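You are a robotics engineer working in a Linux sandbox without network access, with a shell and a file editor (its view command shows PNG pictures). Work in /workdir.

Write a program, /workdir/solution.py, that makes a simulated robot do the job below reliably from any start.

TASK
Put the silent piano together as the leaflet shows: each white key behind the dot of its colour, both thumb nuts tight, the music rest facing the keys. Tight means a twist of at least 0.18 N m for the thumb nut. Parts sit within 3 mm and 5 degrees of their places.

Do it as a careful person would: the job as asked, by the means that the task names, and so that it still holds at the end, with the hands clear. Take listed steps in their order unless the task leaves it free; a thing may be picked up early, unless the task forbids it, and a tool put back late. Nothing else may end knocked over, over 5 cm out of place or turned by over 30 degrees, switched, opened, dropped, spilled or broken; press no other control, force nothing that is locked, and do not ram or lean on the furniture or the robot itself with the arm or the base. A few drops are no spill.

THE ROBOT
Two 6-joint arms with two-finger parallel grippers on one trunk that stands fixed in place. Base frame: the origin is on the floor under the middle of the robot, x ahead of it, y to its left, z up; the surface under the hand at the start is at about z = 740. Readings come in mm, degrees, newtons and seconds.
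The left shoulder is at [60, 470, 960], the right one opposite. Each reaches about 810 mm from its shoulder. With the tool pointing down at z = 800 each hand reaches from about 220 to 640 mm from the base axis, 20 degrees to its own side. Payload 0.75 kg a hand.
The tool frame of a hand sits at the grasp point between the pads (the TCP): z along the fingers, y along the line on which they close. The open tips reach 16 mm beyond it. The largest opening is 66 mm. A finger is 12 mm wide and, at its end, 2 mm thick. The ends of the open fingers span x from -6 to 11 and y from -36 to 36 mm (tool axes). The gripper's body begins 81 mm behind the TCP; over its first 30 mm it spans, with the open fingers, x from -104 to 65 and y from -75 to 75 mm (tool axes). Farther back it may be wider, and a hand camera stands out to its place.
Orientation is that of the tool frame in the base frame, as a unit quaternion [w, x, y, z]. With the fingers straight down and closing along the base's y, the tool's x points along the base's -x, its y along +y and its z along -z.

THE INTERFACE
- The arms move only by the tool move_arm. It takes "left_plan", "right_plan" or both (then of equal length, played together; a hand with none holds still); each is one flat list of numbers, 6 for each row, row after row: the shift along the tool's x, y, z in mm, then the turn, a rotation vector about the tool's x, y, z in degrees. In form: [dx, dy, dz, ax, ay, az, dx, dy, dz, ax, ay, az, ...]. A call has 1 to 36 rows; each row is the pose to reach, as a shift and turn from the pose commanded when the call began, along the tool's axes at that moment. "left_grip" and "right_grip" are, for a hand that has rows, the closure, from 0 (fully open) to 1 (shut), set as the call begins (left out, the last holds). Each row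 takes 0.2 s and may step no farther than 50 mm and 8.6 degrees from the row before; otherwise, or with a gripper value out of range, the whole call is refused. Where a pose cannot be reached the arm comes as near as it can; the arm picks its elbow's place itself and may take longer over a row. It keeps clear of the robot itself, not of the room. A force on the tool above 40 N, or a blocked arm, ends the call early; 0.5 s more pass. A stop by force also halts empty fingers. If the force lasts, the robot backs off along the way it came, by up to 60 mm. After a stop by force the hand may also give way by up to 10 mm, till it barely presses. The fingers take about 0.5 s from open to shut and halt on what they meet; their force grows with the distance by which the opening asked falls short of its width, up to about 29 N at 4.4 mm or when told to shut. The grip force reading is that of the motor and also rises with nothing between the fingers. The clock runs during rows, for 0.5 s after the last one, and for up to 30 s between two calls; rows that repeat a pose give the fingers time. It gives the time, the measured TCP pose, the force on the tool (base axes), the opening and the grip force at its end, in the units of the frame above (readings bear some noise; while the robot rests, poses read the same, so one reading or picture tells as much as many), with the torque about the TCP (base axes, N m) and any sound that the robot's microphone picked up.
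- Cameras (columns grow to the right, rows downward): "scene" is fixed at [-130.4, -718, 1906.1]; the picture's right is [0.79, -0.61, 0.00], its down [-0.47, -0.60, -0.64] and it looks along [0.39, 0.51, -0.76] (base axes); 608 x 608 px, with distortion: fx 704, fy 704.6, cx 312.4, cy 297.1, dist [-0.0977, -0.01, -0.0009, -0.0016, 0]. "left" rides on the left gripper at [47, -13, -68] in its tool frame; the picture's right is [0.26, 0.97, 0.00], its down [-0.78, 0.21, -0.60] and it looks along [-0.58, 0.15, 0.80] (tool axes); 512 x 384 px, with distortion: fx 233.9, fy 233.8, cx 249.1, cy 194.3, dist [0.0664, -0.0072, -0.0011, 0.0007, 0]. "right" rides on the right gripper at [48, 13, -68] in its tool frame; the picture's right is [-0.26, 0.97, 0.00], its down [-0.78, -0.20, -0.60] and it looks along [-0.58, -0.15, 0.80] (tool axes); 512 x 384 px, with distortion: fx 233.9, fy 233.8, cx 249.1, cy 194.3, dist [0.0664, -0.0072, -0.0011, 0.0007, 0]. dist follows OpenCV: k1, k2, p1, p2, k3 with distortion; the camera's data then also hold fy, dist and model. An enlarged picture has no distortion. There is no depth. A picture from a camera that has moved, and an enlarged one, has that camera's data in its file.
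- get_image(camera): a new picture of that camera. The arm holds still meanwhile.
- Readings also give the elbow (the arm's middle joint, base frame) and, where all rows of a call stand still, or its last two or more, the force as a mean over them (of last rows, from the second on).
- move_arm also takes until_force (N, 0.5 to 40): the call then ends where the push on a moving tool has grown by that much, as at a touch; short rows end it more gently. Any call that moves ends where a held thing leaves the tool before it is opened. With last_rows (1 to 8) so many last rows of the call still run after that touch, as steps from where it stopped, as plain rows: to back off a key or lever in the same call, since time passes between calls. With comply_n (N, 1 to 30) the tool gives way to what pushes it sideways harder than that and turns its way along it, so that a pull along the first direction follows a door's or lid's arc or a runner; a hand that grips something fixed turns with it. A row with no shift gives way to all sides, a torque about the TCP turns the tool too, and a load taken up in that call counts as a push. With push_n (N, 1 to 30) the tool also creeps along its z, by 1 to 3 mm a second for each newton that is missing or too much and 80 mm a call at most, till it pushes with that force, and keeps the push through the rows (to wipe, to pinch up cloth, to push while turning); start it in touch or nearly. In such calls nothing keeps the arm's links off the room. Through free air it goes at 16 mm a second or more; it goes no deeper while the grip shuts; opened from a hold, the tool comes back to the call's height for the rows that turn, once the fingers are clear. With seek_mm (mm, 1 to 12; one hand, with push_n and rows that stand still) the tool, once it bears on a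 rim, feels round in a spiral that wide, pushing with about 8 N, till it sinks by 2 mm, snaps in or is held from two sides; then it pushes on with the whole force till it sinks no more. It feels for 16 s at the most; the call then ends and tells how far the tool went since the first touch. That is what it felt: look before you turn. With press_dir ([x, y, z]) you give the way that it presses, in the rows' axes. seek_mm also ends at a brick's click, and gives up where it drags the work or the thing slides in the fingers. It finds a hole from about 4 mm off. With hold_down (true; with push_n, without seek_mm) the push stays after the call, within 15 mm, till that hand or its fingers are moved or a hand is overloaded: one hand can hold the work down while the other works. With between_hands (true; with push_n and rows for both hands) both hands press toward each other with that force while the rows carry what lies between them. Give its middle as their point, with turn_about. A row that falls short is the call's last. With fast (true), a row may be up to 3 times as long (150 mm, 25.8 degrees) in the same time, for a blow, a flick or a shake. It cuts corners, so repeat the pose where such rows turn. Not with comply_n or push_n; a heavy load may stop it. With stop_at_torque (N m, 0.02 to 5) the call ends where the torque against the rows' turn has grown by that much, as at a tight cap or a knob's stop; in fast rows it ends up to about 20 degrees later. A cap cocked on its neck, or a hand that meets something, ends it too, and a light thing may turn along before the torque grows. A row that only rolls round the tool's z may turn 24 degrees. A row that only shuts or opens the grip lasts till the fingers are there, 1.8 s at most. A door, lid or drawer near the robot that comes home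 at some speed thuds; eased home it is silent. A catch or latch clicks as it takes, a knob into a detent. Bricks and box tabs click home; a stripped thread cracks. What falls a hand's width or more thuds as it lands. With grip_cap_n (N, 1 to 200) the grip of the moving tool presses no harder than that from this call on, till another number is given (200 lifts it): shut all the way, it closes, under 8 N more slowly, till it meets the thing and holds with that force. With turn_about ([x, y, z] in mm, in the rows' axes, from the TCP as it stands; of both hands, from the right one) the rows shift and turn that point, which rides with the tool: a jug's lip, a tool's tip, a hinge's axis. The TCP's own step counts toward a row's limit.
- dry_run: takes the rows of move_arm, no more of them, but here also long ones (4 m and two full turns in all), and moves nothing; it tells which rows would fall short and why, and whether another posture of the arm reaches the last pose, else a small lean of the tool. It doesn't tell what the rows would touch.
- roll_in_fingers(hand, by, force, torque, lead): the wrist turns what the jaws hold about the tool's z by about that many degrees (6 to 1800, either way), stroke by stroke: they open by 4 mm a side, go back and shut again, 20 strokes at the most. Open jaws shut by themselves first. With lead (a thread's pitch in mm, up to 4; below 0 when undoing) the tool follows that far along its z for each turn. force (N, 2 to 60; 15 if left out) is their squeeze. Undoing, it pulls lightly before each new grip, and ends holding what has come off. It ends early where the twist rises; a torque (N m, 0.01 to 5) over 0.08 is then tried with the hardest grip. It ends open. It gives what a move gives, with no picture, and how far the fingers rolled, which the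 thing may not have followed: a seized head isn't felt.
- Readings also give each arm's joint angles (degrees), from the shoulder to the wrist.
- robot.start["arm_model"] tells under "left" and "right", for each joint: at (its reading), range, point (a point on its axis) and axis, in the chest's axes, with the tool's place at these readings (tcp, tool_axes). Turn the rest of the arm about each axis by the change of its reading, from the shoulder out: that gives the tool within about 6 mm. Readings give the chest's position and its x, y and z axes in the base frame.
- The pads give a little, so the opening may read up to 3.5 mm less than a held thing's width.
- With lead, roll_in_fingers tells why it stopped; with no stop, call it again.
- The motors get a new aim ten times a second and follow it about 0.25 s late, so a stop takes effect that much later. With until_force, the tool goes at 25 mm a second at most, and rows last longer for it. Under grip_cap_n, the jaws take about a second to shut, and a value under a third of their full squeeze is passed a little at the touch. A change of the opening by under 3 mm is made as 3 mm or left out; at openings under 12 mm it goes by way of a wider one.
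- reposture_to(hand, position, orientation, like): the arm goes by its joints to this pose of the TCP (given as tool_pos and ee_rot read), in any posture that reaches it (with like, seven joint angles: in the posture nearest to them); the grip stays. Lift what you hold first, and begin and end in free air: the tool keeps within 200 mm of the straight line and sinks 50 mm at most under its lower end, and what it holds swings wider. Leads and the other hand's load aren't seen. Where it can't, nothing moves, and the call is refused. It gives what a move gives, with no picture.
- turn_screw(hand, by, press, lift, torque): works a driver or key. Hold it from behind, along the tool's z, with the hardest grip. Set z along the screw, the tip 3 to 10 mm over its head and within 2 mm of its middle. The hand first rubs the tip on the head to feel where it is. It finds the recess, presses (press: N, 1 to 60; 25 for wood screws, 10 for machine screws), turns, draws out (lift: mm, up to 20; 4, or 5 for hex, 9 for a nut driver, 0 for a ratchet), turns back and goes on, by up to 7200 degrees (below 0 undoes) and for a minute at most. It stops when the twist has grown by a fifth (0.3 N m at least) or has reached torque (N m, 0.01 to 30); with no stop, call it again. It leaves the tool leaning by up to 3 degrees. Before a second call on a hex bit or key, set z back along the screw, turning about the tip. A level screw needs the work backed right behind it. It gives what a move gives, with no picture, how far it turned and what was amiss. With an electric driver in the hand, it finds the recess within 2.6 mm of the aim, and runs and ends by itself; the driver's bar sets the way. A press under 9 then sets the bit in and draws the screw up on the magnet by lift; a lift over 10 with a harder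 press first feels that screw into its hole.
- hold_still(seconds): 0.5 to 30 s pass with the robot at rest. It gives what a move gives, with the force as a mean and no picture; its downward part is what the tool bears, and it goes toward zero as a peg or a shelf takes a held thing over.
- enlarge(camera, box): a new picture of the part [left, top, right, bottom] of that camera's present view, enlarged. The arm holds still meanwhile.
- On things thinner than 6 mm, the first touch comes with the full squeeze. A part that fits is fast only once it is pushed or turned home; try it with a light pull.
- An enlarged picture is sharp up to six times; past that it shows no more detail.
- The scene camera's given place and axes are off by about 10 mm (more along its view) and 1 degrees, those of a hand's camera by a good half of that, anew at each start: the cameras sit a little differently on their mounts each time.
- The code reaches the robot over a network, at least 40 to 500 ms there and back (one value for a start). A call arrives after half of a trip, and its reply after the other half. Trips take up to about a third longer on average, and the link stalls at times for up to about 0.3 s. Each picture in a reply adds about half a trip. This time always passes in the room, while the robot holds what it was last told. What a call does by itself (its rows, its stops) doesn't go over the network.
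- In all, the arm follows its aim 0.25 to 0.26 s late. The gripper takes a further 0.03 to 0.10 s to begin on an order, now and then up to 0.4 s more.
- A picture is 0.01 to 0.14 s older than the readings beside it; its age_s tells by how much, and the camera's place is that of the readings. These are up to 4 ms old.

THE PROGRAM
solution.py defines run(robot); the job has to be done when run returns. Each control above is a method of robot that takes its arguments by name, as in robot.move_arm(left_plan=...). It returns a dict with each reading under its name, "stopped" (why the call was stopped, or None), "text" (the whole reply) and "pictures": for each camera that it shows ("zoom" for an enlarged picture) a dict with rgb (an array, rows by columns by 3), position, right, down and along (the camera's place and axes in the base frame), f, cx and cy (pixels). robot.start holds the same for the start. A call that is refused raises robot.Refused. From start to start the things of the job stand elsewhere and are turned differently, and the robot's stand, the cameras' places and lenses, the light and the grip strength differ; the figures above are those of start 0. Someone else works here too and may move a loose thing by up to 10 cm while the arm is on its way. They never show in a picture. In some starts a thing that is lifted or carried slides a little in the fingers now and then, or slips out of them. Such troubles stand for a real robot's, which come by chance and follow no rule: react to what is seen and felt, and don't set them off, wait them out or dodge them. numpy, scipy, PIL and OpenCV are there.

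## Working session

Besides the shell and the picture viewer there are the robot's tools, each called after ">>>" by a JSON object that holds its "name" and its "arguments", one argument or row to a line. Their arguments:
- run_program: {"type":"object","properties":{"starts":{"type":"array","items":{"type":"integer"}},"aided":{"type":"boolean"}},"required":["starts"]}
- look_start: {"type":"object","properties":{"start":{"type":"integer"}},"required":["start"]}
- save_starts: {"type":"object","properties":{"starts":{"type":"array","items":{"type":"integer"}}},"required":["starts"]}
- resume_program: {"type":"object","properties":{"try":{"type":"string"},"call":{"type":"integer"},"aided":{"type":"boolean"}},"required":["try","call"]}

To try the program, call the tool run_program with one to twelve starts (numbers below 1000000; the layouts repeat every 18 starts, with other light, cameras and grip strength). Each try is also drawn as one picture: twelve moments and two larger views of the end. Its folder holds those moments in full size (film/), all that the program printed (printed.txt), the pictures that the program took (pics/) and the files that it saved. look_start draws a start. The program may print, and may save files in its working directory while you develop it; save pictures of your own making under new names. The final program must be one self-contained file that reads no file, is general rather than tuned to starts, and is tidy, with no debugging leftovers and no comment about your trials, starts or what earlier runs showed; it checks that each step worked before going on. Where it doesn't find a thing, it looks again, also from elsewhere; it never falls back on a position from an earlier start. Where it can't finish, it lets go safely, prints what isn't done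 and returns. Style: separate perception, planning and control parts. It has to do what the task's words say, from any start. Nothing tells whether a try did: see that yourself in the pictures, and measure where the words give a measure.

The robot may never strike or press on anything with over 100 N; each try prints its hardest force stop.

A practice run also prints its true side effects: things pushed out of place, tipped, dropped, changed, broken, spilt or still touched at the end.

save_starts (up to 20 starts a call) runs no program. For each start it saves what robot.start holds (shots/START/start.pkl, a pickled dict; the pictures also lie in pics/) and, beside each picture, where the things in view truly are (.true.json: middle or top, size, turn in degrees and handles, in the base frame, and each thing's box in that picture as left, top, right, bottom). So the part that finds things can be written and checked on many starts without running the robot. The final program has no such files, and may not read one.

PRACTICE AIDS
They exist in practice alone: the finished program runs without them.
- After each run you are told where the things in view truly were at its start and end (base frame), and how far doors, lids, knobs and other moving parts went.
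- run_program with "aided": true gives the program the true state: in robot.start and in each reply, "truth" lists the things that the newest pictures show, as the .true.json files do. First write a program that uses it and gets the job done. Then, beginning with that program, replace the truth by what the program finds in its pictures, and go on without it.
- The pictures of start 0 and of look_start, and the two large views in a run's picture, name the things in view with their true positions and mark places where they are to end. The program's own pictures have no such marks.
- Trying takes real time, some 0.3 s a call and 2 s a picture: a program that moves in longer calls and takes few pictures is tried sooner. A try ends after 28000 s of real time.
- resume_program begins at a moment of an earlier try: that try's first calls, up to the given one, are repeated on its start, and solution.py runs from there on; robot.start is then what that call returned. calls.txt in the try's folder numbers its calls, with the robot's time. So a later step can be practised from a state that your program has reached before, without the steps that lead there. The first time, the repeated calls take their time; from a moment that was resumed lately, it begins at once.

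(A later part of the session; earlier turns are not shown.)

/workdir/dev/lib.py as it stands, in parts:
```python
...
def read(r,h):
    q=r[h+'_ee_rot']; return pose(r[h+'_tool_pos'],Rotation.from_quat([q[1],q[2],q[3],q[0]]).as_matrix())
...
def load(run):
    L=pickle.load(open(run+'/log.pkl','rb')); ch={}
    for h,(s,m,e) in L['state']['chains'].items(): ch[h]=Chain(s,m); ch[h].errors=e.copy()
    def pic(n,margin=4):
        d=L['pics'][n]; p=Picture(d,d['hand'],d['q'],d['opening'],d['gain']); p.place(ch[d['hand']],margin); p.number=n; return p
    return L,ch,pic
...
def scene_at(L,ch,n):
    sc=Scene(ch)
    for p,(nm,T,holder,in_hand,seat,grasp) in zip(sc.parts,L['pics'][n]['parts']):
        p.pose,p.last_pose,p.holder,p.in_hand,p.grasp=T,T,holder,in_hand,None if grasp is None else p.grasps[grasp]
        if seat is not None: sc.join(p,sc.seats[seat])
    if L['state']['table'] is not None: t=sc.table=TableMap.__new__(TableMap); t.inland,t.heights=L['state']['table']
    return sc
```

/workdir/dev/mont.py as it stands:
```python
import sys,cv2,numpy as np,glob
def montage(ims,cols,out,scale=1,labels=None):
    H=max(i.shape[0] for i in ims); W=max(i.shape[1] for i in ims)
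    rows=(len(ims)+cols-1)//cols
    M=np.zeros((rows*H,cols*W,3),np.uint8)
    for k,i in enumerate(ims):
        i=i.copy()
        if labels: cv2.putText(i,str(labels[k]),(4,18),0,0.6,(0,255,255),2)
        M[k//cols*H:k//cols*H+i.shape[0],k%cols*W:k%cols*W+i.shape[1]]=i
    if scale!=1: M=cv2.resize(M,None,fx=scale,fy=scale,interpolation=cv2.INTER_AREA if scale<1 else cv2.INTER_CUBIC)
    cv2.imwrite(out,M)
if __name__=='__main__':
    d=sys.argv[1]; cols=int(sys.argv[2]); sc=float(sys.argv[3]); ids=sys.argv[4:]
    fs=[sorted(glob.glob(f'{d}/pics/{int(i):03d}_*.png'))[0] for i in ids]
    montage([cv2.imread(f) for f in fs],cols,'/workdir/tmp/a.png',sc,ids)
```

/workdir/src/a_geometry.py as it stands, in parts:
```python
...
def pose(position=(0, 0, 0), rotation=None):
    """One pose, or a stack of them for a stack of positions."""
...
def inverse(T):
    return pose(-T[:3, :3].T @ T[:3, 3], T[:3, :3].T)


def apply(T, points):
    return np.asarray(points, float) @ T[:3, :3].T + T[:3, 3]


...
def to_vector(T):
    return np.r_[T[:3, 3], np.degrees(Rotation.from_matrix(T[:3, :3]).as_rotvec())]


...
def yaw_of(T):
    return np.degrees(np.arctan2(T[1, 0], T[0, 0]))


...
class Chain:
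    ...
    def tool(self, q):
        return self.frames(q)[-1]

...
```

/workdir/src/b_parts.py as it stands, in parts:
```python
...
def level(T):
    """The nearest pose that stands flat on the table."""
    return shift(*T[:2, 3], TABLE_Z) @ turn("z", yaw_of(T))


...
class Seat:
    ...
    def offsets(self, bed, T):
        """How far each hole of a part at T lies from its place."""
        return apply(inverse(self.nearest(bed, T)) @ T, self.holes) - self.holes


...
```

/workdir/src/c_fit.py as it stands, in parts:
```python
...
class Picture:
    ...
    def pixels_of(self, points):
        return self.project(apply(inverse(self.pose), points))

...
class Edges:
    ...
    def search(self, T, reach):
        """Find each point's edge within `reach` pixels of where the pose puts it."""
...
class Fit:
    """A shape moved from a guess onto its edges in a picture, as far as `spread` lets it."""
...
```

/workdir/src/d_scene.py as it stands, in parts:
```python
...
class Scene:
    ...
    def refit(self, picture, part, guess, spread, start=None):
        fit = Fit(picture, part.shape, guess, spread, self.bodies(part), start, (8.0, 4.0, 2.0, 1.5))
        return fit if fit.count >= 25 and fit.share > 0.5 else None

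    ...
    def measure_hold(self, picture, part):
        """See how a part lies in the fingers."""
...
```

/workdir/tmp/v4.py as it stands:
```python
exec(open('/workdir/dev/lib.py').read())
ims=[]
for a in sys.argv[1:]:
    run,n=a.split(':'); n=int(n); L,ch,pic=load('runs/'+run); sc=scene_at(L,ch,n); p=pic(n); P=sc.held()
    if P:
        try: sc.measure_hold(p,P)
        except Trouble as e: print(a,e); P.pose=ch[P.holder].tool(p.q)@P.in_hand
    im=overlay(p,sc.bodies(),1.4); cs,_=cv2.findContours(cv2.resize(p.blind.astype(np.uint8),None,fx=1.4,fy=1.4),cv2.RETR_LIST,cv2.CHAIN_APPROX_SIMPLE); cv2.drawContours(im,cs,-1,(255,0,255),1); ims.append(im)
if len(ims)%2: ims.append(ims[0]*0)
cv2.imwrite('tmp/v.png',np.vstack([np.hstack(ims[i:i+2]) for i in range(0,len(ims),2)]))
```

```bash
cd /workdir; cat runs/012_start7/notes.txt | cut -c1-170 | head -60; echo; cat runs/012_start9/notes.txt | cut -c1-150 | head -50
```

```text
[2 3]   grip 66.0 -> 66.1
[5 6]   grip 66.0 -> 66.1
[6 6] FETCH key rail left 82,0/22 yaw180 cost 0.4 at [356.7  220.56] 
[9 15]   confirm key rail pic 2 [-0.13  0.27  0.18  0.01 -0.05  0.06] n90 s0.51 d0.33
[10 19]   ease [-2.91  0.5  -0.35 -0.1   0.45 -0.51] dq [ 0.11 -0.    0.21  0.16  0.48  0.34] [ 1  1  1 -1 -1  1]
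[11 21]   ease [-0.67 -0.36 -0.33 -0.12 -0.2  -0.01] dq [-0.06 -0.02  0.27 -0.78 -0.29  0.8 ] [ 1  1  1 -1 -1  1]
[12 23]   grip 0.0 -> 26.9
[14 24]   hold pic 3 [-0.81 -0.85  3.85  0.13  1.29  0.58] n82 s0.80 d0.42
[14 24] INSERT key rail [ 0. 43. 43.] lift 0.6 q [ -27.   57.   49.  -19.   65. -110.]
[16 29]   hold pic 4 [ 0.35  0.24 -0.1  -0.09  0.35  0.06] n40 s0.87 d1.11
[16 29]   confirm key bed pic 4 [ 0.25 -0.97  0.14  0.15 -0.06 -0.05] n184 s0.77 d0.52
[16 29]   offsets [ 1.23 -2.15 40.61  1.22 -1.51 38.66]
[17 32]   ease [ 0.27 -1.88  1.25  0.01 -0.42 -0.46] dq [-0.19  0.02 -0.29  0.16 -0.03  0.26] [ 1  1  1 -1 -1  1]
[18 35]   ease [ 0.08  0.48 -0.74  0.02  0.01  0.24] dq [ 0.03 -0.05  0.24  0.02 -0.23 -0.15] [ 1  1  1 -1 -1  1]
[19 37]   ease [ 0.48  0.31 -2.08  0.06  0.06  0.09] dq [ 0.04  0.29 -0.17  0.03 -0.05 -0.05] [ 1  1  1 -1 -1  1]
[20 37]   hold pic 5 [ 0.14  0.28 -0.16  0.06  0.14 -0.13] n42 s0.84 d1.04
[20 37]   confirm key bed pic 5 [ 0.35 -0.2   0.17 -0.02  0.1   0.03] n131 s0.70 d0.66
[20 37]   offsets [ 0.86 -0.44 22.82  0.86 -0.7  22.17]
[22 40]   hold pic 6 [-0.03  0.3   1.55  0.    0.86 -0.14] n28 s0.76 d1.08
[23 42]   grip 35.0 -> 35.0
[25 44]   above_seat pic 7 0.7860658943921074 [ 0.04 -0.03  0.56  0.04 -0.04  0.79] n35 s0.59 d0.29 n34 s0.57 d0.29
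[25 44] FETCH thumb nut left -2,3/-8 yaw120 cost 2.7 at [351.94 -61.  ] 
[27 52]   confirm thumb nut pic 8 [ 0.06  0.42 -0.26  0.    0.01  0.  ] n51 s0.77 d0.39
[28 56]   ease [-1.04  0.93 -1.37  0.3   0.05  0.1 ] dq [-0.08  0.03  0.2   0.13  0.07 -0.23] [ 1  1  1  1 -1 -1]
[29 57]   grip 0.0 -> 24.1
[31 58]   hold pic 9 [ 0.65 -0.8   0.2   0.79  0.57  0.01] n30 s0.61 d1.24
[31 58] SET DOWN thumb nut [352.   -60.59]
[34 64]   grip 32.3 -> 32.2
[36 66]   confirm thumb nut pic 10 [ 0.38 -0.56 -0.3  -0.16  0.01 -0.  ] n53 s0.80 d0.35
[36 66] FETCH thumb nut left -2,3/-8 yaw120 cost 2.6 at [353.47 -59.66] 
[38 68]   confirm thumb nut pic 11 [ 0.47 -0.38 -0.07  0.    0.    0.  ] n52 s0.79 d0.42
[39 72]   ease [-0.13 -1.13  0.76 -0.18 -0.12  0.04] dq [-0.08 -0.01 -0.11  0.04 -0.09 -0.13] [ 1  1  1  1 -1 -1]
[40 73]   grip 0.0 -> 24.5
[42 74] TROUBLE in measure_hold the thumb nut doesn't show in the fingers
[43 76]   grip 0.0 -> 24.5
[44 78] INSERT thumb nut [-109.   43.   57.] lift 0.0 q [-33.  56.  47.   7.  71. -36.]
[46 82] TROUBLE in measure_hold the thumb nut doesn't show in the fingers
[47 84]   grip 0.0 -> 24.5
[48 86] INSERT thumb nut [-109.   43.   57.] lift 0.0 q [-33.  56.  47.   7.  71. -36.]
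[50 88] TROUBLE in measure_hold the thumb nut doesn't show in the fingers
[51 89]   grip 0.0 -> 24.5
[52 91] INSERT thumb nut [-109.   43.   57.] lift 0.0 q [-33.  56.  47.   7.  71. -36.]
[54 93] TROUBLE in measure_hold the thumb nut doesn't show in the fingers

[2 3]   grip 66.0 -> 66.0
[5 6]   grip 66.0 -> 66.0
[6 6] FETCH key rail right -82,0/30 yaw0 cost 0.8 at [338.93 199.63] 
[9 15]   confirm key rail pic 2 [-0.92 -0.01  0.11  0.    0.03  0.04] n99 s0.51 d0.31
[10 19]   ease [ 0.67  1.93  0.74  0.33 -0.34  0.11] dq [ 0.06  0.15 -0.36 -0.01 -0.23 -0.15] [ 1  1 -1  1 -1 -1]
[11 21]   ease [ 0.19  0.81  0.49  0.08  0.09 -0.18] dq [ 0.02  0.09 -0.26 -0.01  0.08  0.26] [ 1  1 -1  1 -1 -1]
[12 22]   grip 0.0 -> 26.9
[14 24]   hold pic 3 [ 1.03 -0.5   2.02  0.07 -0.31 -0.02] n85 s0.78 d0.52
[14 24] INSERT key rail [ 0. 43. 43.] lift 0.0 q [14. 51. 65. 33. 62. 86.]
[16 30]   hold pic 4 [-0.2  -0.05 -2.2  -0.01  1.95  0.11] n43 s0.91 d1.01
[16 30]   confirm key bed pic 4 [ 0.24 -0.12  0.29  0.21 -0.09 -0.07] n251 s0.81 d0.37
[16 30]   offsets [ 7.05  4.03 39.69  6.72 14.14 33.1 ]
[17 33]   ease [-4.19  4.22 -0.26 -0.06 -0.9   2.15] dq [ 0.55 -0.35  0.71 -0.02 -0.22 -2.  ] [ 1  1  1  1 -1 -1]
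[18 35]   ease [-2.02  1.95 -1.39 -0.08 -1.03  2.22] dq [ 0.27  0.03  0.19 -0.1  -0.03 -2.26] [ 1  1  1  1 -1 -1]
[19 38]   ease [-1.31  1.79 -0.48 -0.1  -1.1   2.2 ] dq [ 0.25  0.02 -0.01 -0.17  0.07 -2.16] [ 1  1  1  1 -1 -1]
[20 40]   ease [-2.45  0.58 -0.48  0.03 -0.75  1.85] dq [ 0.1  -0.19  0.46  0.04  0.05 -2.04] [ 1  1  1  1 -1 -1]
[21 40]   hold pic 5 [ 0.15  0.07 -1.77  0.11  1.49  0.34] n33 s0.60 d1.09
[21 40]   confirm key bed pic 5 [-0.05  0.24  0.13 -0.05  0.04 -0.04] n184 s0.73 d0.42
[21 40]   offsets [ 0.97  1.26 25.61  0.72  9.68 19.69]
[22 43]   ease [-2.59  1.8  -1.38  0.07 -0.45  1.67] dq [ 0.2   0.09  0.14  0.08  0.25 -1.63] [ 1  1  1  1 -1 -1]
[23 46]   ease [-1.17  0.97  0.04 -0.15 -1.06  1.94] dq [ 0.18 -0.08  0.07 -0.23  0.07 -1.95] [ 1  1  1  1 -1 -1]
[24 48]   ease [-1.93  0.24  0.05  0.01 -0.73  1.74] dq [ 0.06 -0.14  0.25 -0.03  0.22 -1.85] [ 1  1  1  1 -1 -1]
[25 50]   ease [-2.31  0.22 -1.64 -0.05 -0.61  1.52] dq [ 0.08 -0.07  0.46 -0.01 -0.04 -1.74] [ 1  1  1  1 -1 -1]
[26 50]   hold pic 6 [-0.12  0.17 -1.39  0.11  1.43  0.27] n34 s0.67 d1.10
[26 50]   confirm key bed pic 6 [-0.23  0.14 -0.2   0.02  0.04 -0.  ] n198 s0.74 d0.38
[26 50]   offsets [ 0.11  1.43 25.   -0.07  8.2  19.04]
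[27 53]   ease [-0.06  0.21 -1.33 -0.15 -0.93  1.87] dq [ 0.06  0.32 -0.44 -0.28  0.33 -1.83] [ 1  1  1  1 -1 -1]
[28 56]   ease [-0.26 -0.98 -0.31  0.15 -1.12  1.82] dq [-0.14  0.03  0.06  0.12  0.14 -2.35] [ 1  1  1  1 -1 -1]
[29 58]   ease [-0.69 -1.41 -0.81 -0.07 -0.86  1.64] dq [-0.12  0.03  0.06 -0.13  0.21 -1.93] [ 1  1  1  1 -1 -1]
[30 60]   ease [ 0.2  -1.3  -0.29 -0.27 -1.08  1.8 ] dq [-0.06  0.08 -0.24 -0.42  0.26 -1.86] [ 1  1  1  1 -1 -1]
[31 60]   hold pic 7 [-0.02  0.14 -0.99  0.08  0.9   0.21] n34 s0.72 d1.15
[31 60]   confirm key bed pic 7 [ 0.12  0.03  0.2  -0.09 -0.04  0.01] n155 s0.64 d0.30
[31 60]   offsets [-1.27 -1.02 25.36 -1.45  6.53 20.72]
[31 60] TROUBLE in insert the key rail doesn't come over its pins
[32 62]   grip 0.0 -> 27.6
[33 64] INSERT key rail [ 0. 43. 43.] lift 1.0 q [13. 51. 68. 40. 61. 80.]
[35 65]   hold pic 8 [-0.21  0.22 -0.47 -0.02  0.71  0.09] n34 s0.76 d1.16
[35 65]   confirm key bed pic 8 [-0.   -0.35  0.13  0.13 -0.02  0.  ] n256 s0.81 d0.36
[35 65]   offsets [ 3.33 -0.82 40.84  3.15  7.38 37.5 ]
[36 68]   ease [ 0.74  2.08  1.15  0.05 -1.31  1.54] dq [ 0.21  0.03 -0.29 -0.03 -0.06 -1.68] [ 1  1  1  1 -1 -1]
[37 70]   ease [ 0.3   0.33 -0.01  0.05 -1.2   1.62] dq [ 0.02  0.07 -0.13 -0.    0.03 -1.96] [ 1  1  1  1 -1 -1]
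[38 73]   ease [ 0.25  0.81  0.41  0.06 -0.92  1.32] dq [ 0.07  0.08 -0.22 -0.01  0.12 -1.46] [ 1  1  1  1 -1 -1]
[39 75]   ease [ 0.15  0.63  1.33 -0.13 -0.95  1.5 ] dq [ 0.1  -0.01 -0.34 -0.3   0.3  -1.35] [ 1  1  1  1 -1 -1]
[40 75]   hold pic 9 [ 0.26  0.13 -0.93  0.09  0.94  0.23] n31 s0.70 d1.16
[40 75]   confirm key bed pic 9 [-0.28  0.22  0.02 -0.11  0.02 -0.01] n182 s0.71 d0.30
[40 75]   offsets [ 0.64 -0.83 27.38  0.5   5.72 22.96]
[41 78]   ease [-0.03  1.29 -0.41  0.22 -1.    1.24] dq [ 0.08  0.08  0.02  0.27 -0.14 -1.71] [ 1  1  1  1 -1 -1]
[42 80]   ease [-1.29  0.22 -0.5   0.11 -0.73  1.45] dq [ 0.01  0.02  0.11  0.08  0.21 -1.71] [ 1  1  1  1 -1 -1]
[43 83]   ease [ 0.75 -0.4   0.07 -0.02 -1.11  1.24] dq [-0.04  0.03 -0.09 -0.05 -0.07 -1.63] [ 1  1  1  1 -1 -1]
[44 85]   ease [ 0.32 -0.12  0.04  0.06 -0.89  1.03] dq [-0.03 -0.    0.01  0.06 -0.07 -1.42] [ 1  1  1  1 -1 -1]
```

```bash
cd /workdir; python3 tmp/v4.py 012_start0:11 012_start0:12 012_start0:27 012_start0:28 012_start7:9 012_start7:13 012_start9:4 012_start9:7
```

```text
012_start0:28 the black key doesn't show in the fingers
012_start7:13 the thumb nut doesn't show in the fingers
```

View /workdir/tmp/v.png

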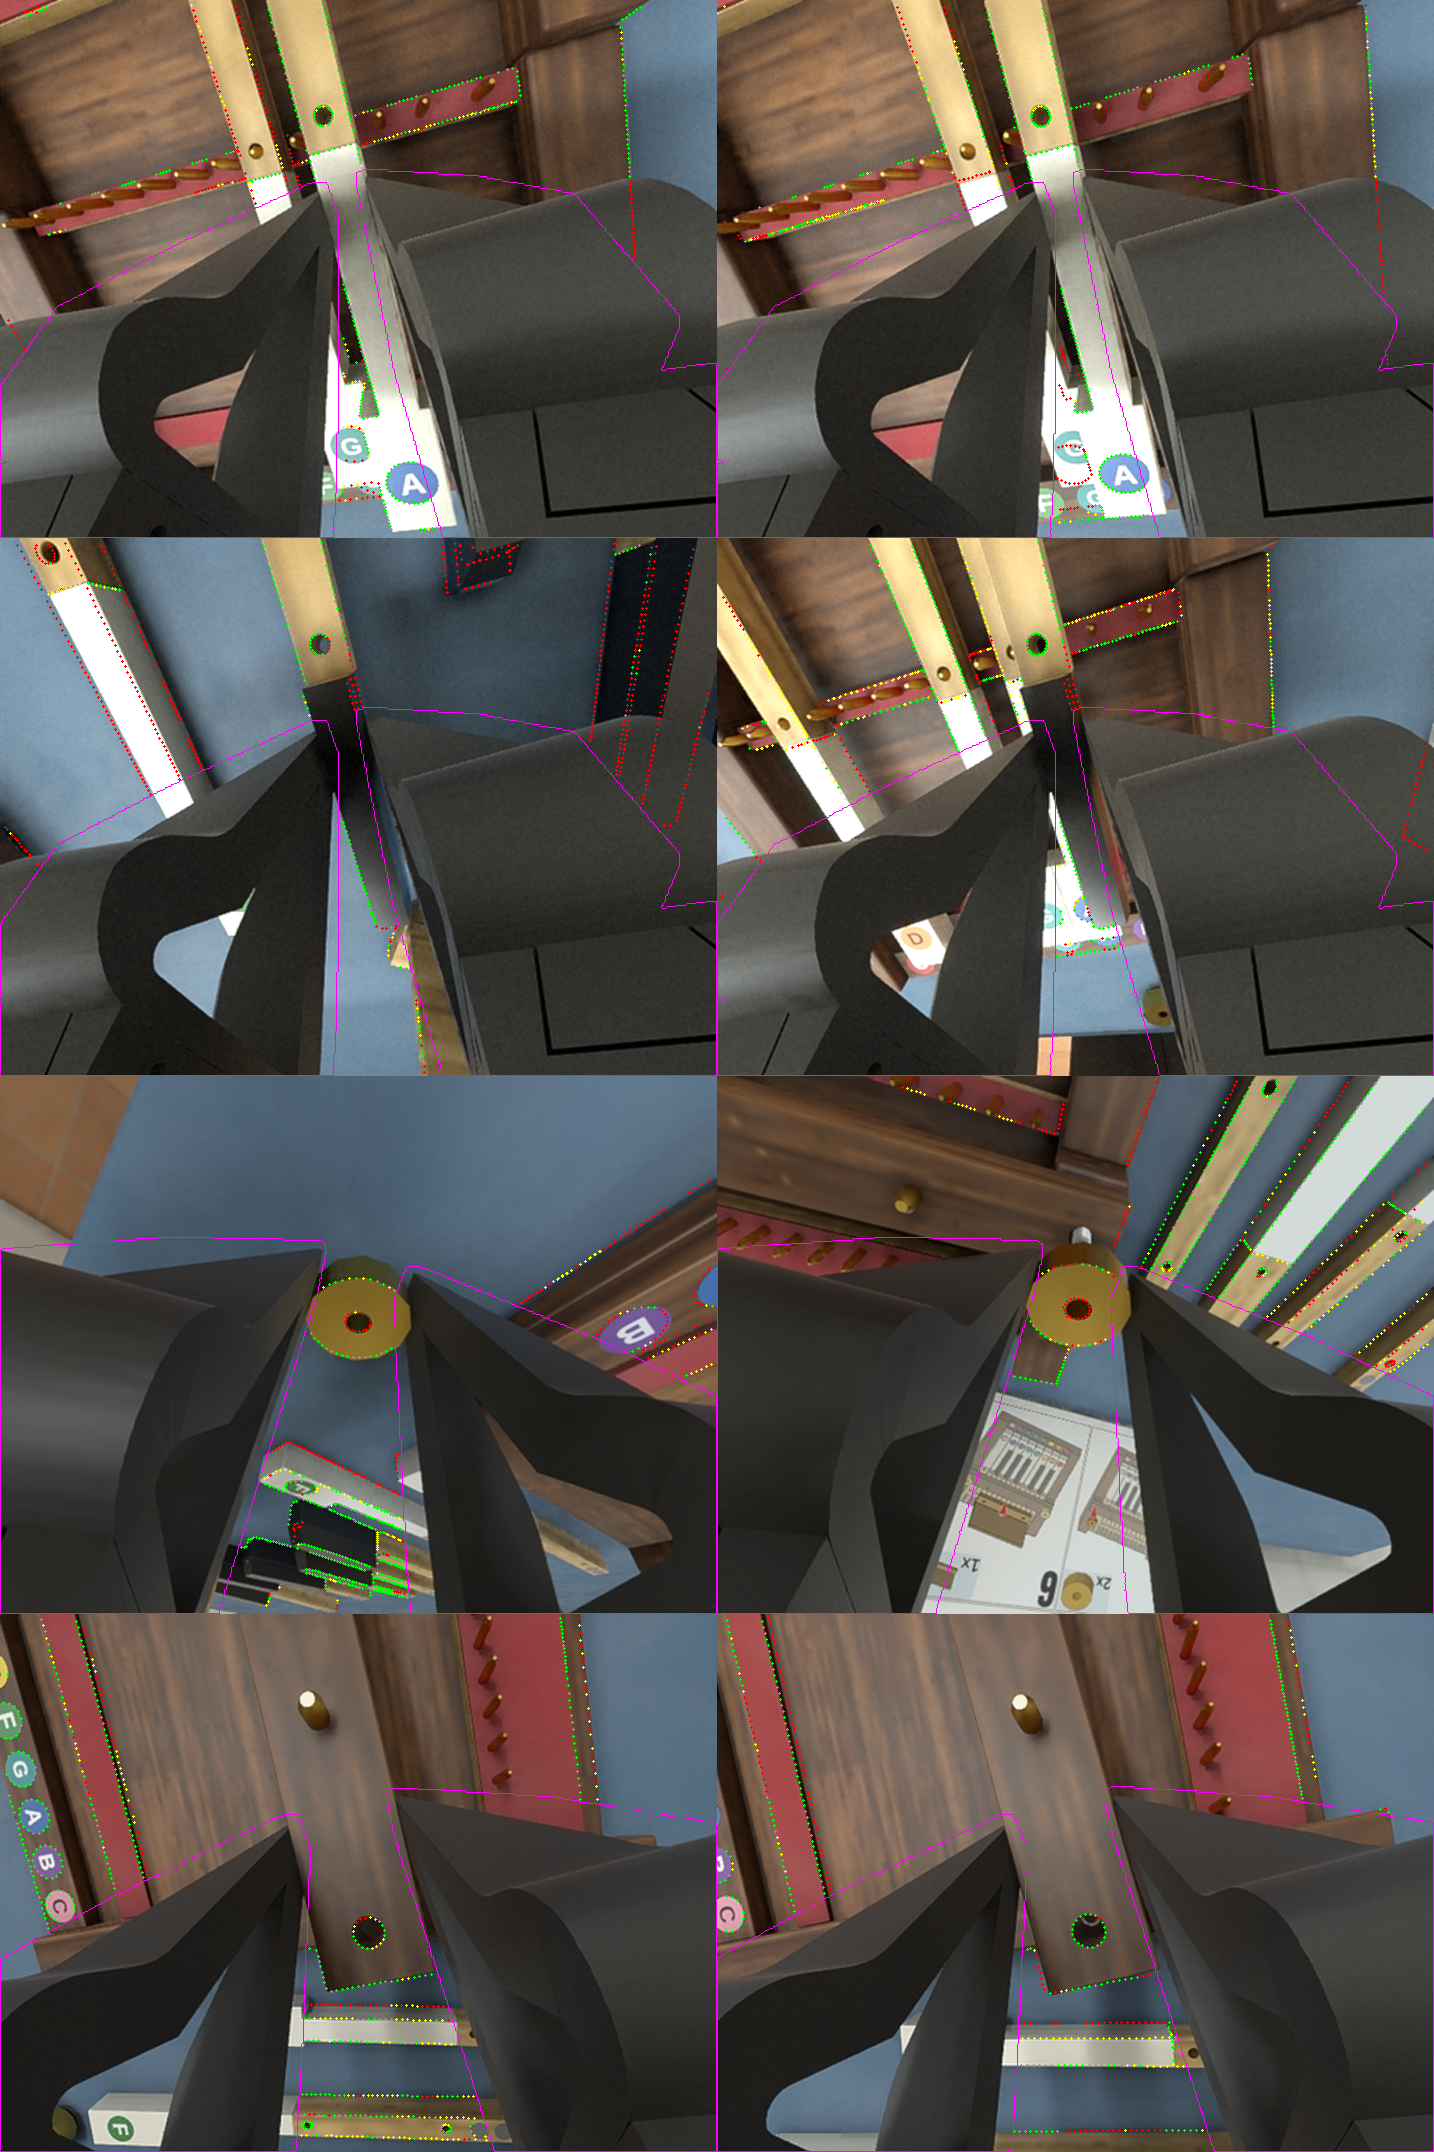

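```bash
cd /workdir; cat > tmp/a1.py <<'E'
exec(open('/workdir/dev/lib.py').read())
for run in ('011_start9','012_start9'):
    L,ch,pic=load('runs/'+run); print(run)
    for k,(n,kw,r) in enumerate(L['calls'],1):
        if n=='move_arm' and 10<=k<=20: print(k,len(kw['right_plan'])//6,r['right_joint angles'],r['right_contact_force'],r['right_moment'],r['right_grip_width'],[t for t in r['text'].split('\n') if not t.startswith(('left_','right_','chest','clock')) and 'allow' not in t])
B=pickle.load(open('runs/012_start3/body.pkl','rb'))
print(B[0][-1]); print(B[40][-1]); print(B[-1][-1])
E
python3 tmp/a1.py | cut -c1-700; grep -v '  ease' runs/012_start3/notes.txt | cut -c1-200
```

```text
011_start9
10 11 [58.7, 59.3, 0.0, 56.2, 25.8, 41.1, 129.1] [-5.3, -9.4, 3.7] [-0.2, 0.05, 0.12] 40.9 []
11 8 [58.7, 59.4, 0.0, 56.3, 24.7, 41.2, 130.0] [-7.8, -12.7, 5.3] [-0.22, 0.09, 0.13] 40.9 []
12 1 [58.7, 59.4, 0.0, 56.3, 25.4, 41.0, 129.5] [-1.6, -2.7, 3.1] [-0.27, 0.06, 0.12] 26.9 []
13 3 [58.7, 57.8, 0.0, 56.7, 24.4, 42.7, 130.8] [10.5, 17.0, -8.4] [0.19, -0.07, -0.08] 26.9 []
15 22 [14.0, 47.3, 0.0, 64.0, 32.4, 66.0, 88.3] [-15.8, -4.2, 0.2] [0.07, -0.2, -0.19] 26.9 []
17 7 [13.6, 48.3, 0.0, 65.6, 34.4, 64.0, 85.9] [2.7, -0.4, 3.3] [-0.08, 0.2, 0.19] 26.9 []
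18 7 [13.7, 48.3, 0.0, 65.9, 34.3, 63.3, 85.9] [4.0, 1.1, 2.6] [-0.18, 0.16, 0.18] 26.9 []
20 8 [13.8, 50.3, 0.0, 66.5, 35.3, 61.1, 84.0] [1.7, -0.8, 6.0] [-0.18, 0.27, 0.23] 26.9 []
012_start9
10 11 [58.6, 59.7, 0.0, 55.5, 25.1, 41.6, 129.4] [-8.7, -14.6, 3.5] [0.04, -0.19, -0.02] 40.9 []
11 8 [58.6, 59.6, 0.0, 55.6, 25.1, 41.9, 129.8] [-8.3, -13.4, 5.0] [-0.07, 0.13, 0.02] 40.9 []
12 1 [58.6, 59.7, 0.0, 55.6, 25.1, 41.8, 129.8] [-2.4, -6.0, 3.2] [-0.23, 0.13, 0.12] 26.9 []
13 3 [58.8, 57.9, 0.0, 56.6, 24.3, 42.7, 130.8] [10.9, 16.9, -8.3] [0.15, -0.1, -0.12] 26.9 []
15 22 [15.2, 47.2, 0.0, 64.1, 31.5, 66.5, 87.3] [-17.3, -3.9, -0.2] [0.07, -0.15, 0.15] 27.1 []
17 7 [14.4, 48.0, 0.0, 66.1, 34.1, 63.7, 84.2] [2.3, 0.5, 3.5] [-0.07, 0.22, 0.56] 27.1 []
18 7 [14.1, 48.4, 0.0, 65.6, 34.0, 63.9, 83.9] [0.9, -0.8, 4.5] [0.01, 0.31, 0.69] 27.1 []
19 7 [14.1, 48.4, 0.0, 65.4, 33.9, 64.0, 84.0] [1.9, -0.6, 3.8] [-0.05, 0.29, 0.71] 27.4 []
20 7 [13.9, 48.2, 0.0, 65.9, 34.1, 64.0, 84.1] [1.1, -0.5, 3.6] [-0.08, 0.31, 0.77] 27.4 []
every row is in reach
left hand would fall short: row 1, 2, 3, 4, 5, 6, 7, 8, 9, 10, 11, 12, 13, 14, 15 (row 1: joint 6 at its end (1 is at the shoulder); short by 26.0 mm and 34.0 degrees; no clear posture reaches the last pose from here; it does with the tool turned by [0.0, 15.0, 0.0] degrees about the base axes)
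left hand would fall short: row 1, 2, 3, 4, 5, 6, 7, 8, 9, 10, 11, 12, 13, 14, 15 (row 1: joint 6 at its end (1 is at the shoulder); short by 81.0 mm and 52.0 degrees; another posture of the arm reaches the last pose)
[2 2]   grip 66.0 -> 65.9
[5 4]   grip 66.0 -> 65.9
[10 16]   grip 41 -> 41.0
[10 16] FETCH key rail right -82,0/22 yaw0 cost 0.4 at [240.26 228.55] 
[13 44]   confirm key rail pic 2 [ 0.8  -0.39 -0.03  0.    0.   -0.13] n94 s0.73 d0.41
[15 50] TROUBLE in fetch the fingers didn't get down beside the key rail
[16 51] FETCH key rail left -68,0/0 yaw180 cost 0.5 at [240.71 229.32] 
[20 64]   confirm key rail pic 3 [-0.33  0.7  -0.04 -0.    0.    0.27] n148 s0.55 d0.26
[21 68] move_arm None ["left hand out of reach, approached as far as the arm can: row 11 (row 11: the arm would meet the robot's body; short by 4.0 mm and 0.0 degrees)"]
[23 71]   grip 0.0 -> 27.0
[24 72] move_arm stopped in row 3 (left hand): the held thing left the tool; the commanded pose is now the measured one ['stopped in row 3 (left hand): the held thing left the tool; the commanded pose
[24 72] TROUBLE in fetch the left arm was stopped in row 3 (left hand): the held thing left the tool; the commanded pose is now the measured one
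[26 74]   grip 0.0 -> 0.0
[29 80] look left pic 4 doubt 5.00 missing []
[29 80] FETCH key rail left 68,0/12 yaw180 cost 0.2 at [237.67 230.15] 
[30 86] move_arm None ["left hand out of reach, approached as far as the arm can: row 20 (row 20: the arm would meet the robot's body; short by 9.0 mm and 8.0 degrees)"]
[31 86] move_arm None ["left hand out of reach, approached as far as the arm can: row 1 (row 1: the arm would meet the robot's body; short by 9.0 mm and 6.0 degrees)"]
[32 86]   confirm key rail pic 5 [-0.19  0.83 -0.3  -0.22  0.15  0.18] n141 s1.00 d0.69
[33 88] move_arm None ["left hand out of reach, approached as far as the arm can: row 1 (row 1: the arm would meet the robot's body; short by 6.0 mm and 0.0 degrees)"]
[34 90] TROUBLE in fetch the fingers didn't get down beside the key rail
[34 90] FETCH key rail left 82,0/12 yaw180 cost 0.2 at [238.51 230.28] 
[36 95]   confirm key rail pic 6 [-0.14  0.02 -0.   -0.02  0.   -0.07] n165 s0.99 d0.65
[38 100] TROUBLE in fetch the fingers didn't get down beside the key rail
```

```bash
cd /workdir; cat > tmp/a2.py <<'E'
exec(open('/workdir/dev/lib.py').read())
L,ch,pic=load('runs/012_start0')
for n in (10,11,12,13,14,15,16,17,18,19):
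    sc=scene_at(L,ch,n); p=pic(n); part=sc.parts[6]; seat=sc.seats[5]; old=sc.bed.pose
    if part.holder:
        for _ in range(3): sc.measure_hold(p,part)
    else: part.pose=sc.refit(p,part,old@seat.pose,sc.AT_REST).pose
    fb=sc.refit(p,sc.bed,level(old),sc.AT_REST)
    print(n,'old',seat.offsets(old,part.pose).ravel(),'new',seat.offsets(fb.pose,part.pose).ravel(),'bed',fb.pose[:3,3],'%.2f'%yaw_of(fb.pose),'sd',np.sqrt(np.diag(fb.spread)),'roll %.1f'%to_vector(inverse(fb.pose)@part.pose)[4])
B=pickle.load(open('runs/012_start3/body.pkl','rb'))
import re
for o,x,y,yaw,tilt,t in B:
    if 'body' in t: print(x,y,yaw,tilt,re.search(r'short: (row \d+)',t).group(1),re.search(r'\((row.*?degrees)',t).group(1)[:70])
print(Counter((yaw,re.sub(r'\d+','',t.split('(row')[-1])[:30]) for o,x,y,yaw,tilt,t in B))
E
python3 tmp/a2.py | cut -c1-1500
```

```text
10 old [ 2.96 -2.3  30.88  3.02 -2.3  30.24] new [ 2.29 -3.4  31.51  2.39 -3.4  31.19] bed [436.12  54.18 739.5 ] -84.04 sd [0.08 0.11 0.23 0.14 0.16 0.08] roll -0.7
11 old [-0.43  0.08 21.37 -0.32  0.08 21.49] new [-0.07  0.01 20.61  0.06  0.01 20.78] bed [436.12  54.49 740.24] -84.02 sd [0.07 0.09 0.23 0.14 0.17 0.07] roll 0.1
12 old [-0.89  0.2  13.16  1.17  0.05 17.41] new [-0.7   0.2  13.21  1.05  0.07 17.31] bed [436.32  54.75 740.12] -84.26 sd [0.09 0.08 0.28 0.15 0.2  0.08] roll 0.2
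13 old [-0.62 -0.41 35.93 -1.49 -0.42 36.12] new [-0.93 -0.12 36.02 -1.86 -0.12 35.92] bed [436.13  54.09 740.01] -84.07 sd [0.08 0.09 0.24 0.15 0.17 0.08] roll -0.7
14 old [-0.32  0.58 22.84 -0.34  0.58 22.79] new [-0.25  0.56 23.3  -0.24  0.56 23.35] bed [436.06  54.21 739.62] -84.03 sd [0.08 0.09 0.25 0.15 0.18 0.07] roll -0.4
15 old [-1.05  0.4  13.68  0.81  0.27 17.73] new [-0.64  0.38 13.42  1.3   0.24 17.4 ] bed [436.04  54.58 739.84] -83.97 sd [0.09 0.09 0.26 0.16 0.19 0.08] roll -0.0
16 old [-0.11  0.23 38.15 -0.63  0.23 38.25] new [ 0.05  0.27 38.26 -0.48  0.27 38.37] bed [435.99  54.42 739.55] -84.04 sd [0.08 0.09 0.25 0.17 0.18 0.07] roll -0.5
17 old [ 0.38  0.48 20.72  0.2   0.48 20.6 ] new [ 0.51  0.46 20.46  0.3   0.46 20.32] bed [436.02  54.53 739.79] -84.05 sd [0.07 0.08 0.22 0.15 0.17 0.06] roll -0.4
18 old [-0.42  0.05  0.42 -0.65  0.05 -0.21] new [-0.69  0.06  0.53 -0.82  0.06 -0.02] bed [435.98  54.2  739.65] -83.98 sd [0.06 0.06 0.2  0.11 0.15 0.06] roll -0.0
19 old [-0.11 -0.09 -0.6  -0.13 -0.09 -0.46] new [-0.41  0.1   0.66 -0.34  0.1   0.93] bed [435.77  54.23 738.62] -83.99 sd [0.08 0.07 0.23 0.12 0.16 0.05] roll -0.1
200 150 0 0 row 10 row 10: the arm would meet the robot's body; short by 10.0 mm and 0.0 
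200 150 0 30 row 5 row 5: the arm would meet the robot's body; short by 4.0 mm and 0.0 de
200 150 45 -20 row 3 row 3: the arm would meet the robot's body; short by 8.0 mm and 0.0 de
200 150 45 0 row 3 row 3: the arm would meet the robot's body; short by 5.0 mm and 0.0 de
200 150 45 30 row 3 row 3: the arm would meet the robot's body; short by 5.0 mm and 0.0 de
200 150 90 -20 row 2 row 2: the arm would meet the robot's body; short by 8.0 mm and 1.0 de
200 150 90 0 row 2 row 2: the arm would meet the robot's body; short by 7.0 mm and 1.0 de
200 150 90 30 row 2 row 2: the arm would meet the robot's body; short by 7.0 mm and 1.0 de
200 150 135 -20 row 2 row 2: the arm would meet the robot's body; short by 4.0 mm and 0.0 de
200 150 135 0 row 2 row 2: the arm would meet the robot's body; short by 8.0 mm and 2.0 de
200 150 135 30 row 2 row 2: the arm would meet the robot's body; short by 6.0 mm and 0.0 de
200 150 180 -20 row 6 row 6: the arm would meet the robot's body; short by 5.0 mm and 0.0 de
200 150 180 0 row 10 row 10: the arm would meet the robot's body; short by 9.0 mm and 0.0 d
200 150 -45 -20 row 3 row 3: the arm would meet the robot's body; short by 6.0 mm and 0.0 de
200 150 -45 0 row 3 row 3: the arm would meet the robot's body; short by 5.0 mm and 0.0 de
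200 150 -45 30 row 3 row 3: the arm would meet the robot's body; short by 5.0 mm and 0.0 de
220 150 0 30 row 8 row 8: the arm would meet the robot's body; short by 9.0 mm and 0.0 de
220 150 45 -20 row 14 row 14: the arm would meet the robot's body; short by 4.0 mm and 0.0 d
220 150 45 0 row 8 row 8: the arm would meet the robot's body; short by 6.0 mm and 0.0 de
220 150 45 30 row 5 row 5: the arm would meet the robot's body; short by 4.0 mm and 0.0 de
220 150 90 -20 row 7 row 7: the arm would meet the robot's body; short by 6.0 mm and 0.0 de
220 150 90 0 row 8 row 8: the arm would meet the robot's body; short by 5.0 mm and 0.0 de
220 150 90 30 row 6 row 6: the arm would meet the robot's body; short by 3.0 mm and 0.0 de
220 150 135 -20 row 6 row 6: the arm would meet the robot's body; short by 6.0 mm and 0.0 de
220 150 135 0 row 8 row 8: the arm would meet the robot's body; short by 4.0 mm and 0.0 de
220 150 180 -20 row 9 row 9: the arm would meet the robot's body; short by 5.0 mm and 0.0 de
220 150 180 0 row 14 row 14: the arm would meet the robot's body; short by 8.0 mm and 0.0 d
220 150 -45 -20 row 14 row 14: the arm would meet the robot's body; short by 4.0 mm and 0.0 d
220 150 -45 0 row 8 row 8: the arm would meet the robot's body; short by 6.0 mm and 0.0 de
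220 150 -45 30 row 5 row 5: the arm would meet the robot's body; short by 4.0 mm and 0.0 de
240 150 0 30 row 8 row 8: the arm would meet the robot's body; short by 6.0 mm and 0.0 de
240 150 45 0 row 14 row 14: the arm would meet the robot's body; short by 4.0 mm and 0.0 d
240 150 45 30 row 8 row 8: the arm would meet the robot's body; short by 9.0 mm and 0.0 de
240 150 90 -20 row 13 row 13: the arm would meet the robot's body; short by 8.0 mm and 0.0 d
240 150 90 0 row 14 row 14: the arm would meet the robot's body; short by 5.0 mm and 0.0 d
240 150 90 30 row 12 row 12: the arm would meet the robot's body; short by 10.0 mm and 0.0 
240 150 135 -20 row 9 row 9: the arm would meet the robot's body; short by 6.0 mm and 0.0 de
240 150 135 0 row 14 row 14: the arm would meet the robot's body; short by 3.0 mm and 0.0 d
240 150 180 -20 row 10 row 10: the arm would meet the robot's body; short by 3.0 mm and 0.0 d
240 150 180 0 row 15 row 15: the arm would meet the robot's body; short by 3.0 mm and 0.0 d
240 150 -45 0 row 14 row 14: the arm would meet the robot's body; short by 4.0 mm and 0.0 d
240 150 -45 30 row 8 row 8: the arm would meet the robot's body; short by 9.0 mm and 0.0 de
260 150 0 30 row 8 row 8: the arm would meet the robot's body; short by 6.0 mm and 0.0 de
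260 150 45 30 row 8 row 8: the arm would meet the robot's body; short by 5.0 mm and 0.0 de
260 150 135 -20 row 14 row 14: the arm would meet the robot's body; short by 6.0 mm and 0.0 d
260 150 180 -20 row 11 row 11: the arm would meet the robot's body; short by 4.0 mm and 0.0 d
260 150 -45 30 row 8 row 8: the arm would meet the robot's body; short by 5.0 mm and 0.0 de
280 150 0 30 row 8 row 8: the arm would meet the robot's body; short by 6.0 mm and 0.0 de
280 150 45 30 row 8 row 8: the arm would meet the robot's body; short by 5.0 mm and 0.0 de
280 150 -45 30 row 8 row 8: the arm would meet the robot's body; short by 5.0 mm and 0.0 de
310 150 0 30 row 8 row 8: the arm would meet the robot's body; short by 6.0 mm and 0.0 de
200 330 0 0 row 10 row 10: the arm would meet the robot's body; short by 10.0 mm and 0.0 
200 330 90 0 row 2 row 2: the arm would meet the robot's body; short by 8.0 mm and 1.0 de
200 330 180 0 row 10 row 10: the arm would meet the robot's body; short by 9.0 mm and 0.0 d
220 330 90 0 row 8 row 8: the arm would meet the robot's body; short by 5.0 mm and 0.0 de
220 330 180 0 row 14 row 14: the arm would meet the robot's body; short by 8.0 mm and 0.0 d
240 330 90 0 row 14 row 14: the arm would meet the robot's body; short by 5.0 mm and 0.0 d
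240 330 180 0 row 15 row 15: the arm would meet the robot's body; short by 3.0 mm and 0.0 d
Counter({(-90, ' : joint  at its end ( is at t'): 24, (0, 'every row is in reach'): 16, (180, 'every row is in reach'): 14, (90, ' : the arm would meet the robo'): 12, (90, 'every row is in reach'): 12, (45, ' : the arm would meet the robo'): 10, (180, ' : the arm would meet the robo'): 10, (-45, ' : the arm would meet the robo'): 10, (135, 'every row is in reach'): 10, (0, ' : the arm would meet the robo'): 8, (135, ' : the arm would meet the robo'): 8, (45, 'every row is in reach'): 8, (-45, 'every row is in reach'): 8})
```

```bash
cd /workdir; cat > tmp/a3.py <<'E'
exec(open('/workdir/dev/lib.py').read())
ims=[]
def crop(p,P,half,sc):
    u=p.pixels_of(P); M=np.array([[sc,0,200-sc*u[0]],[0,sc,200-sc*u[1]]]); im=cv2.warpAffine(np.clip(p.rgb,0,255).astype(np.uint8)[...,::-1],M,(400,400),flags=cv2.INTER_CUBIC); return im,M
def ring(im,M,p,T,x,y,z,d,c):
    a=np.linspace(0,6.283,24); P=apply(T,np.c_[x+d/2*np.cos(a),y+d/2*np.sin(a),z+0*a])
    for u in p.pixels_of(P): cv2.circle(im,tuple(np.round(M@np.r_[u,1]).astype(int).tolist()),1,c,-1)
for run,n,k in (('011_start9',2,14),('011_start9',7,14),('012_start7',2,14),('012_start7',13,14),('012_start3',2,14),('011_start3',2,14)):
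    L,ch,pic=load('runs/'+run); sc=scene_at(L,ch,n); p=pic(n); part=sc.parts[k]
    if part.seat: T=sc.refit(p,sc.bed,sc.bed.pose,sc.AT_REST).pose@part.seat.pose
    else: T=sc.refit(p,part,part.pose,sc.AT_REST).pose
    x=min((-55,55),key=lambda x:np.linalg.norm(p.pixels_of(apply(T,[x,0,20]))-[256,150]))
    im,M=crop(p,apply(T,[x,0,19]),0,10); ring(im,M,p,T,x,0,24,6,(0,255,0)); ring(im,M,p,T,x,0,14,6,(255,255,0)); ims.append(im)
L,ch,pic=load('runs/012_start7')
for n in (8,13):
    sc=scene_at(L,ch,n); p=pic(n); part=[q for q in sc.parts if q.kind=='nut' and abs(q.pose[1,3]+60)<20][0]; T=part.pose if not part.holder else ch['left'].tool(p.q)@part.in_hand
    T=Fit(p,part.shape,T,sc.AT_REST,[]).pose
    im,M=crop(p,apply(T,[0,0,9]),0,4.5); ring(im,M,p,T,0,0,14,25.3,(0,255,0)); ring(im,M,p,T,0,0,0,25.3,(255,255,0)); ring(im,M,p,T,0,0,14,5.2,(0,255,0)); ims.append(im)
cv2.imwrite('tmp/v.png',np.vstack([np.hstack(ims[:4]),np.hstack(ims[4:])]))
import json
for s in range(18):
    t=json.load(open(glob.glob('shots/%d/pics/*scene.true.json'%s)[0])); t=t if isinstance(t,list) else t.get('things',t)
    print(s,[(x['name'][:9],x.get('middle',x.get('top'))[:2],x.get('turn')) for x in t if any(w in x['name'] for w in ('rail','rest','nut','bed'))])
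E
python3 tmp/a3.py
```

```text
Traceback (most recent call last):
  File "/workdir/tmp/a3.py", line 11, in <module>
    else: T=sc.refit(p,part,part.pose,sc.AT_REST).pose
            ^^^^^^^^^^^^^^^^^^^^^^^^^^^^^^^^^^^^^^^^^^
AttributeError: 'NoneType' object has no attribute 'pose'
```

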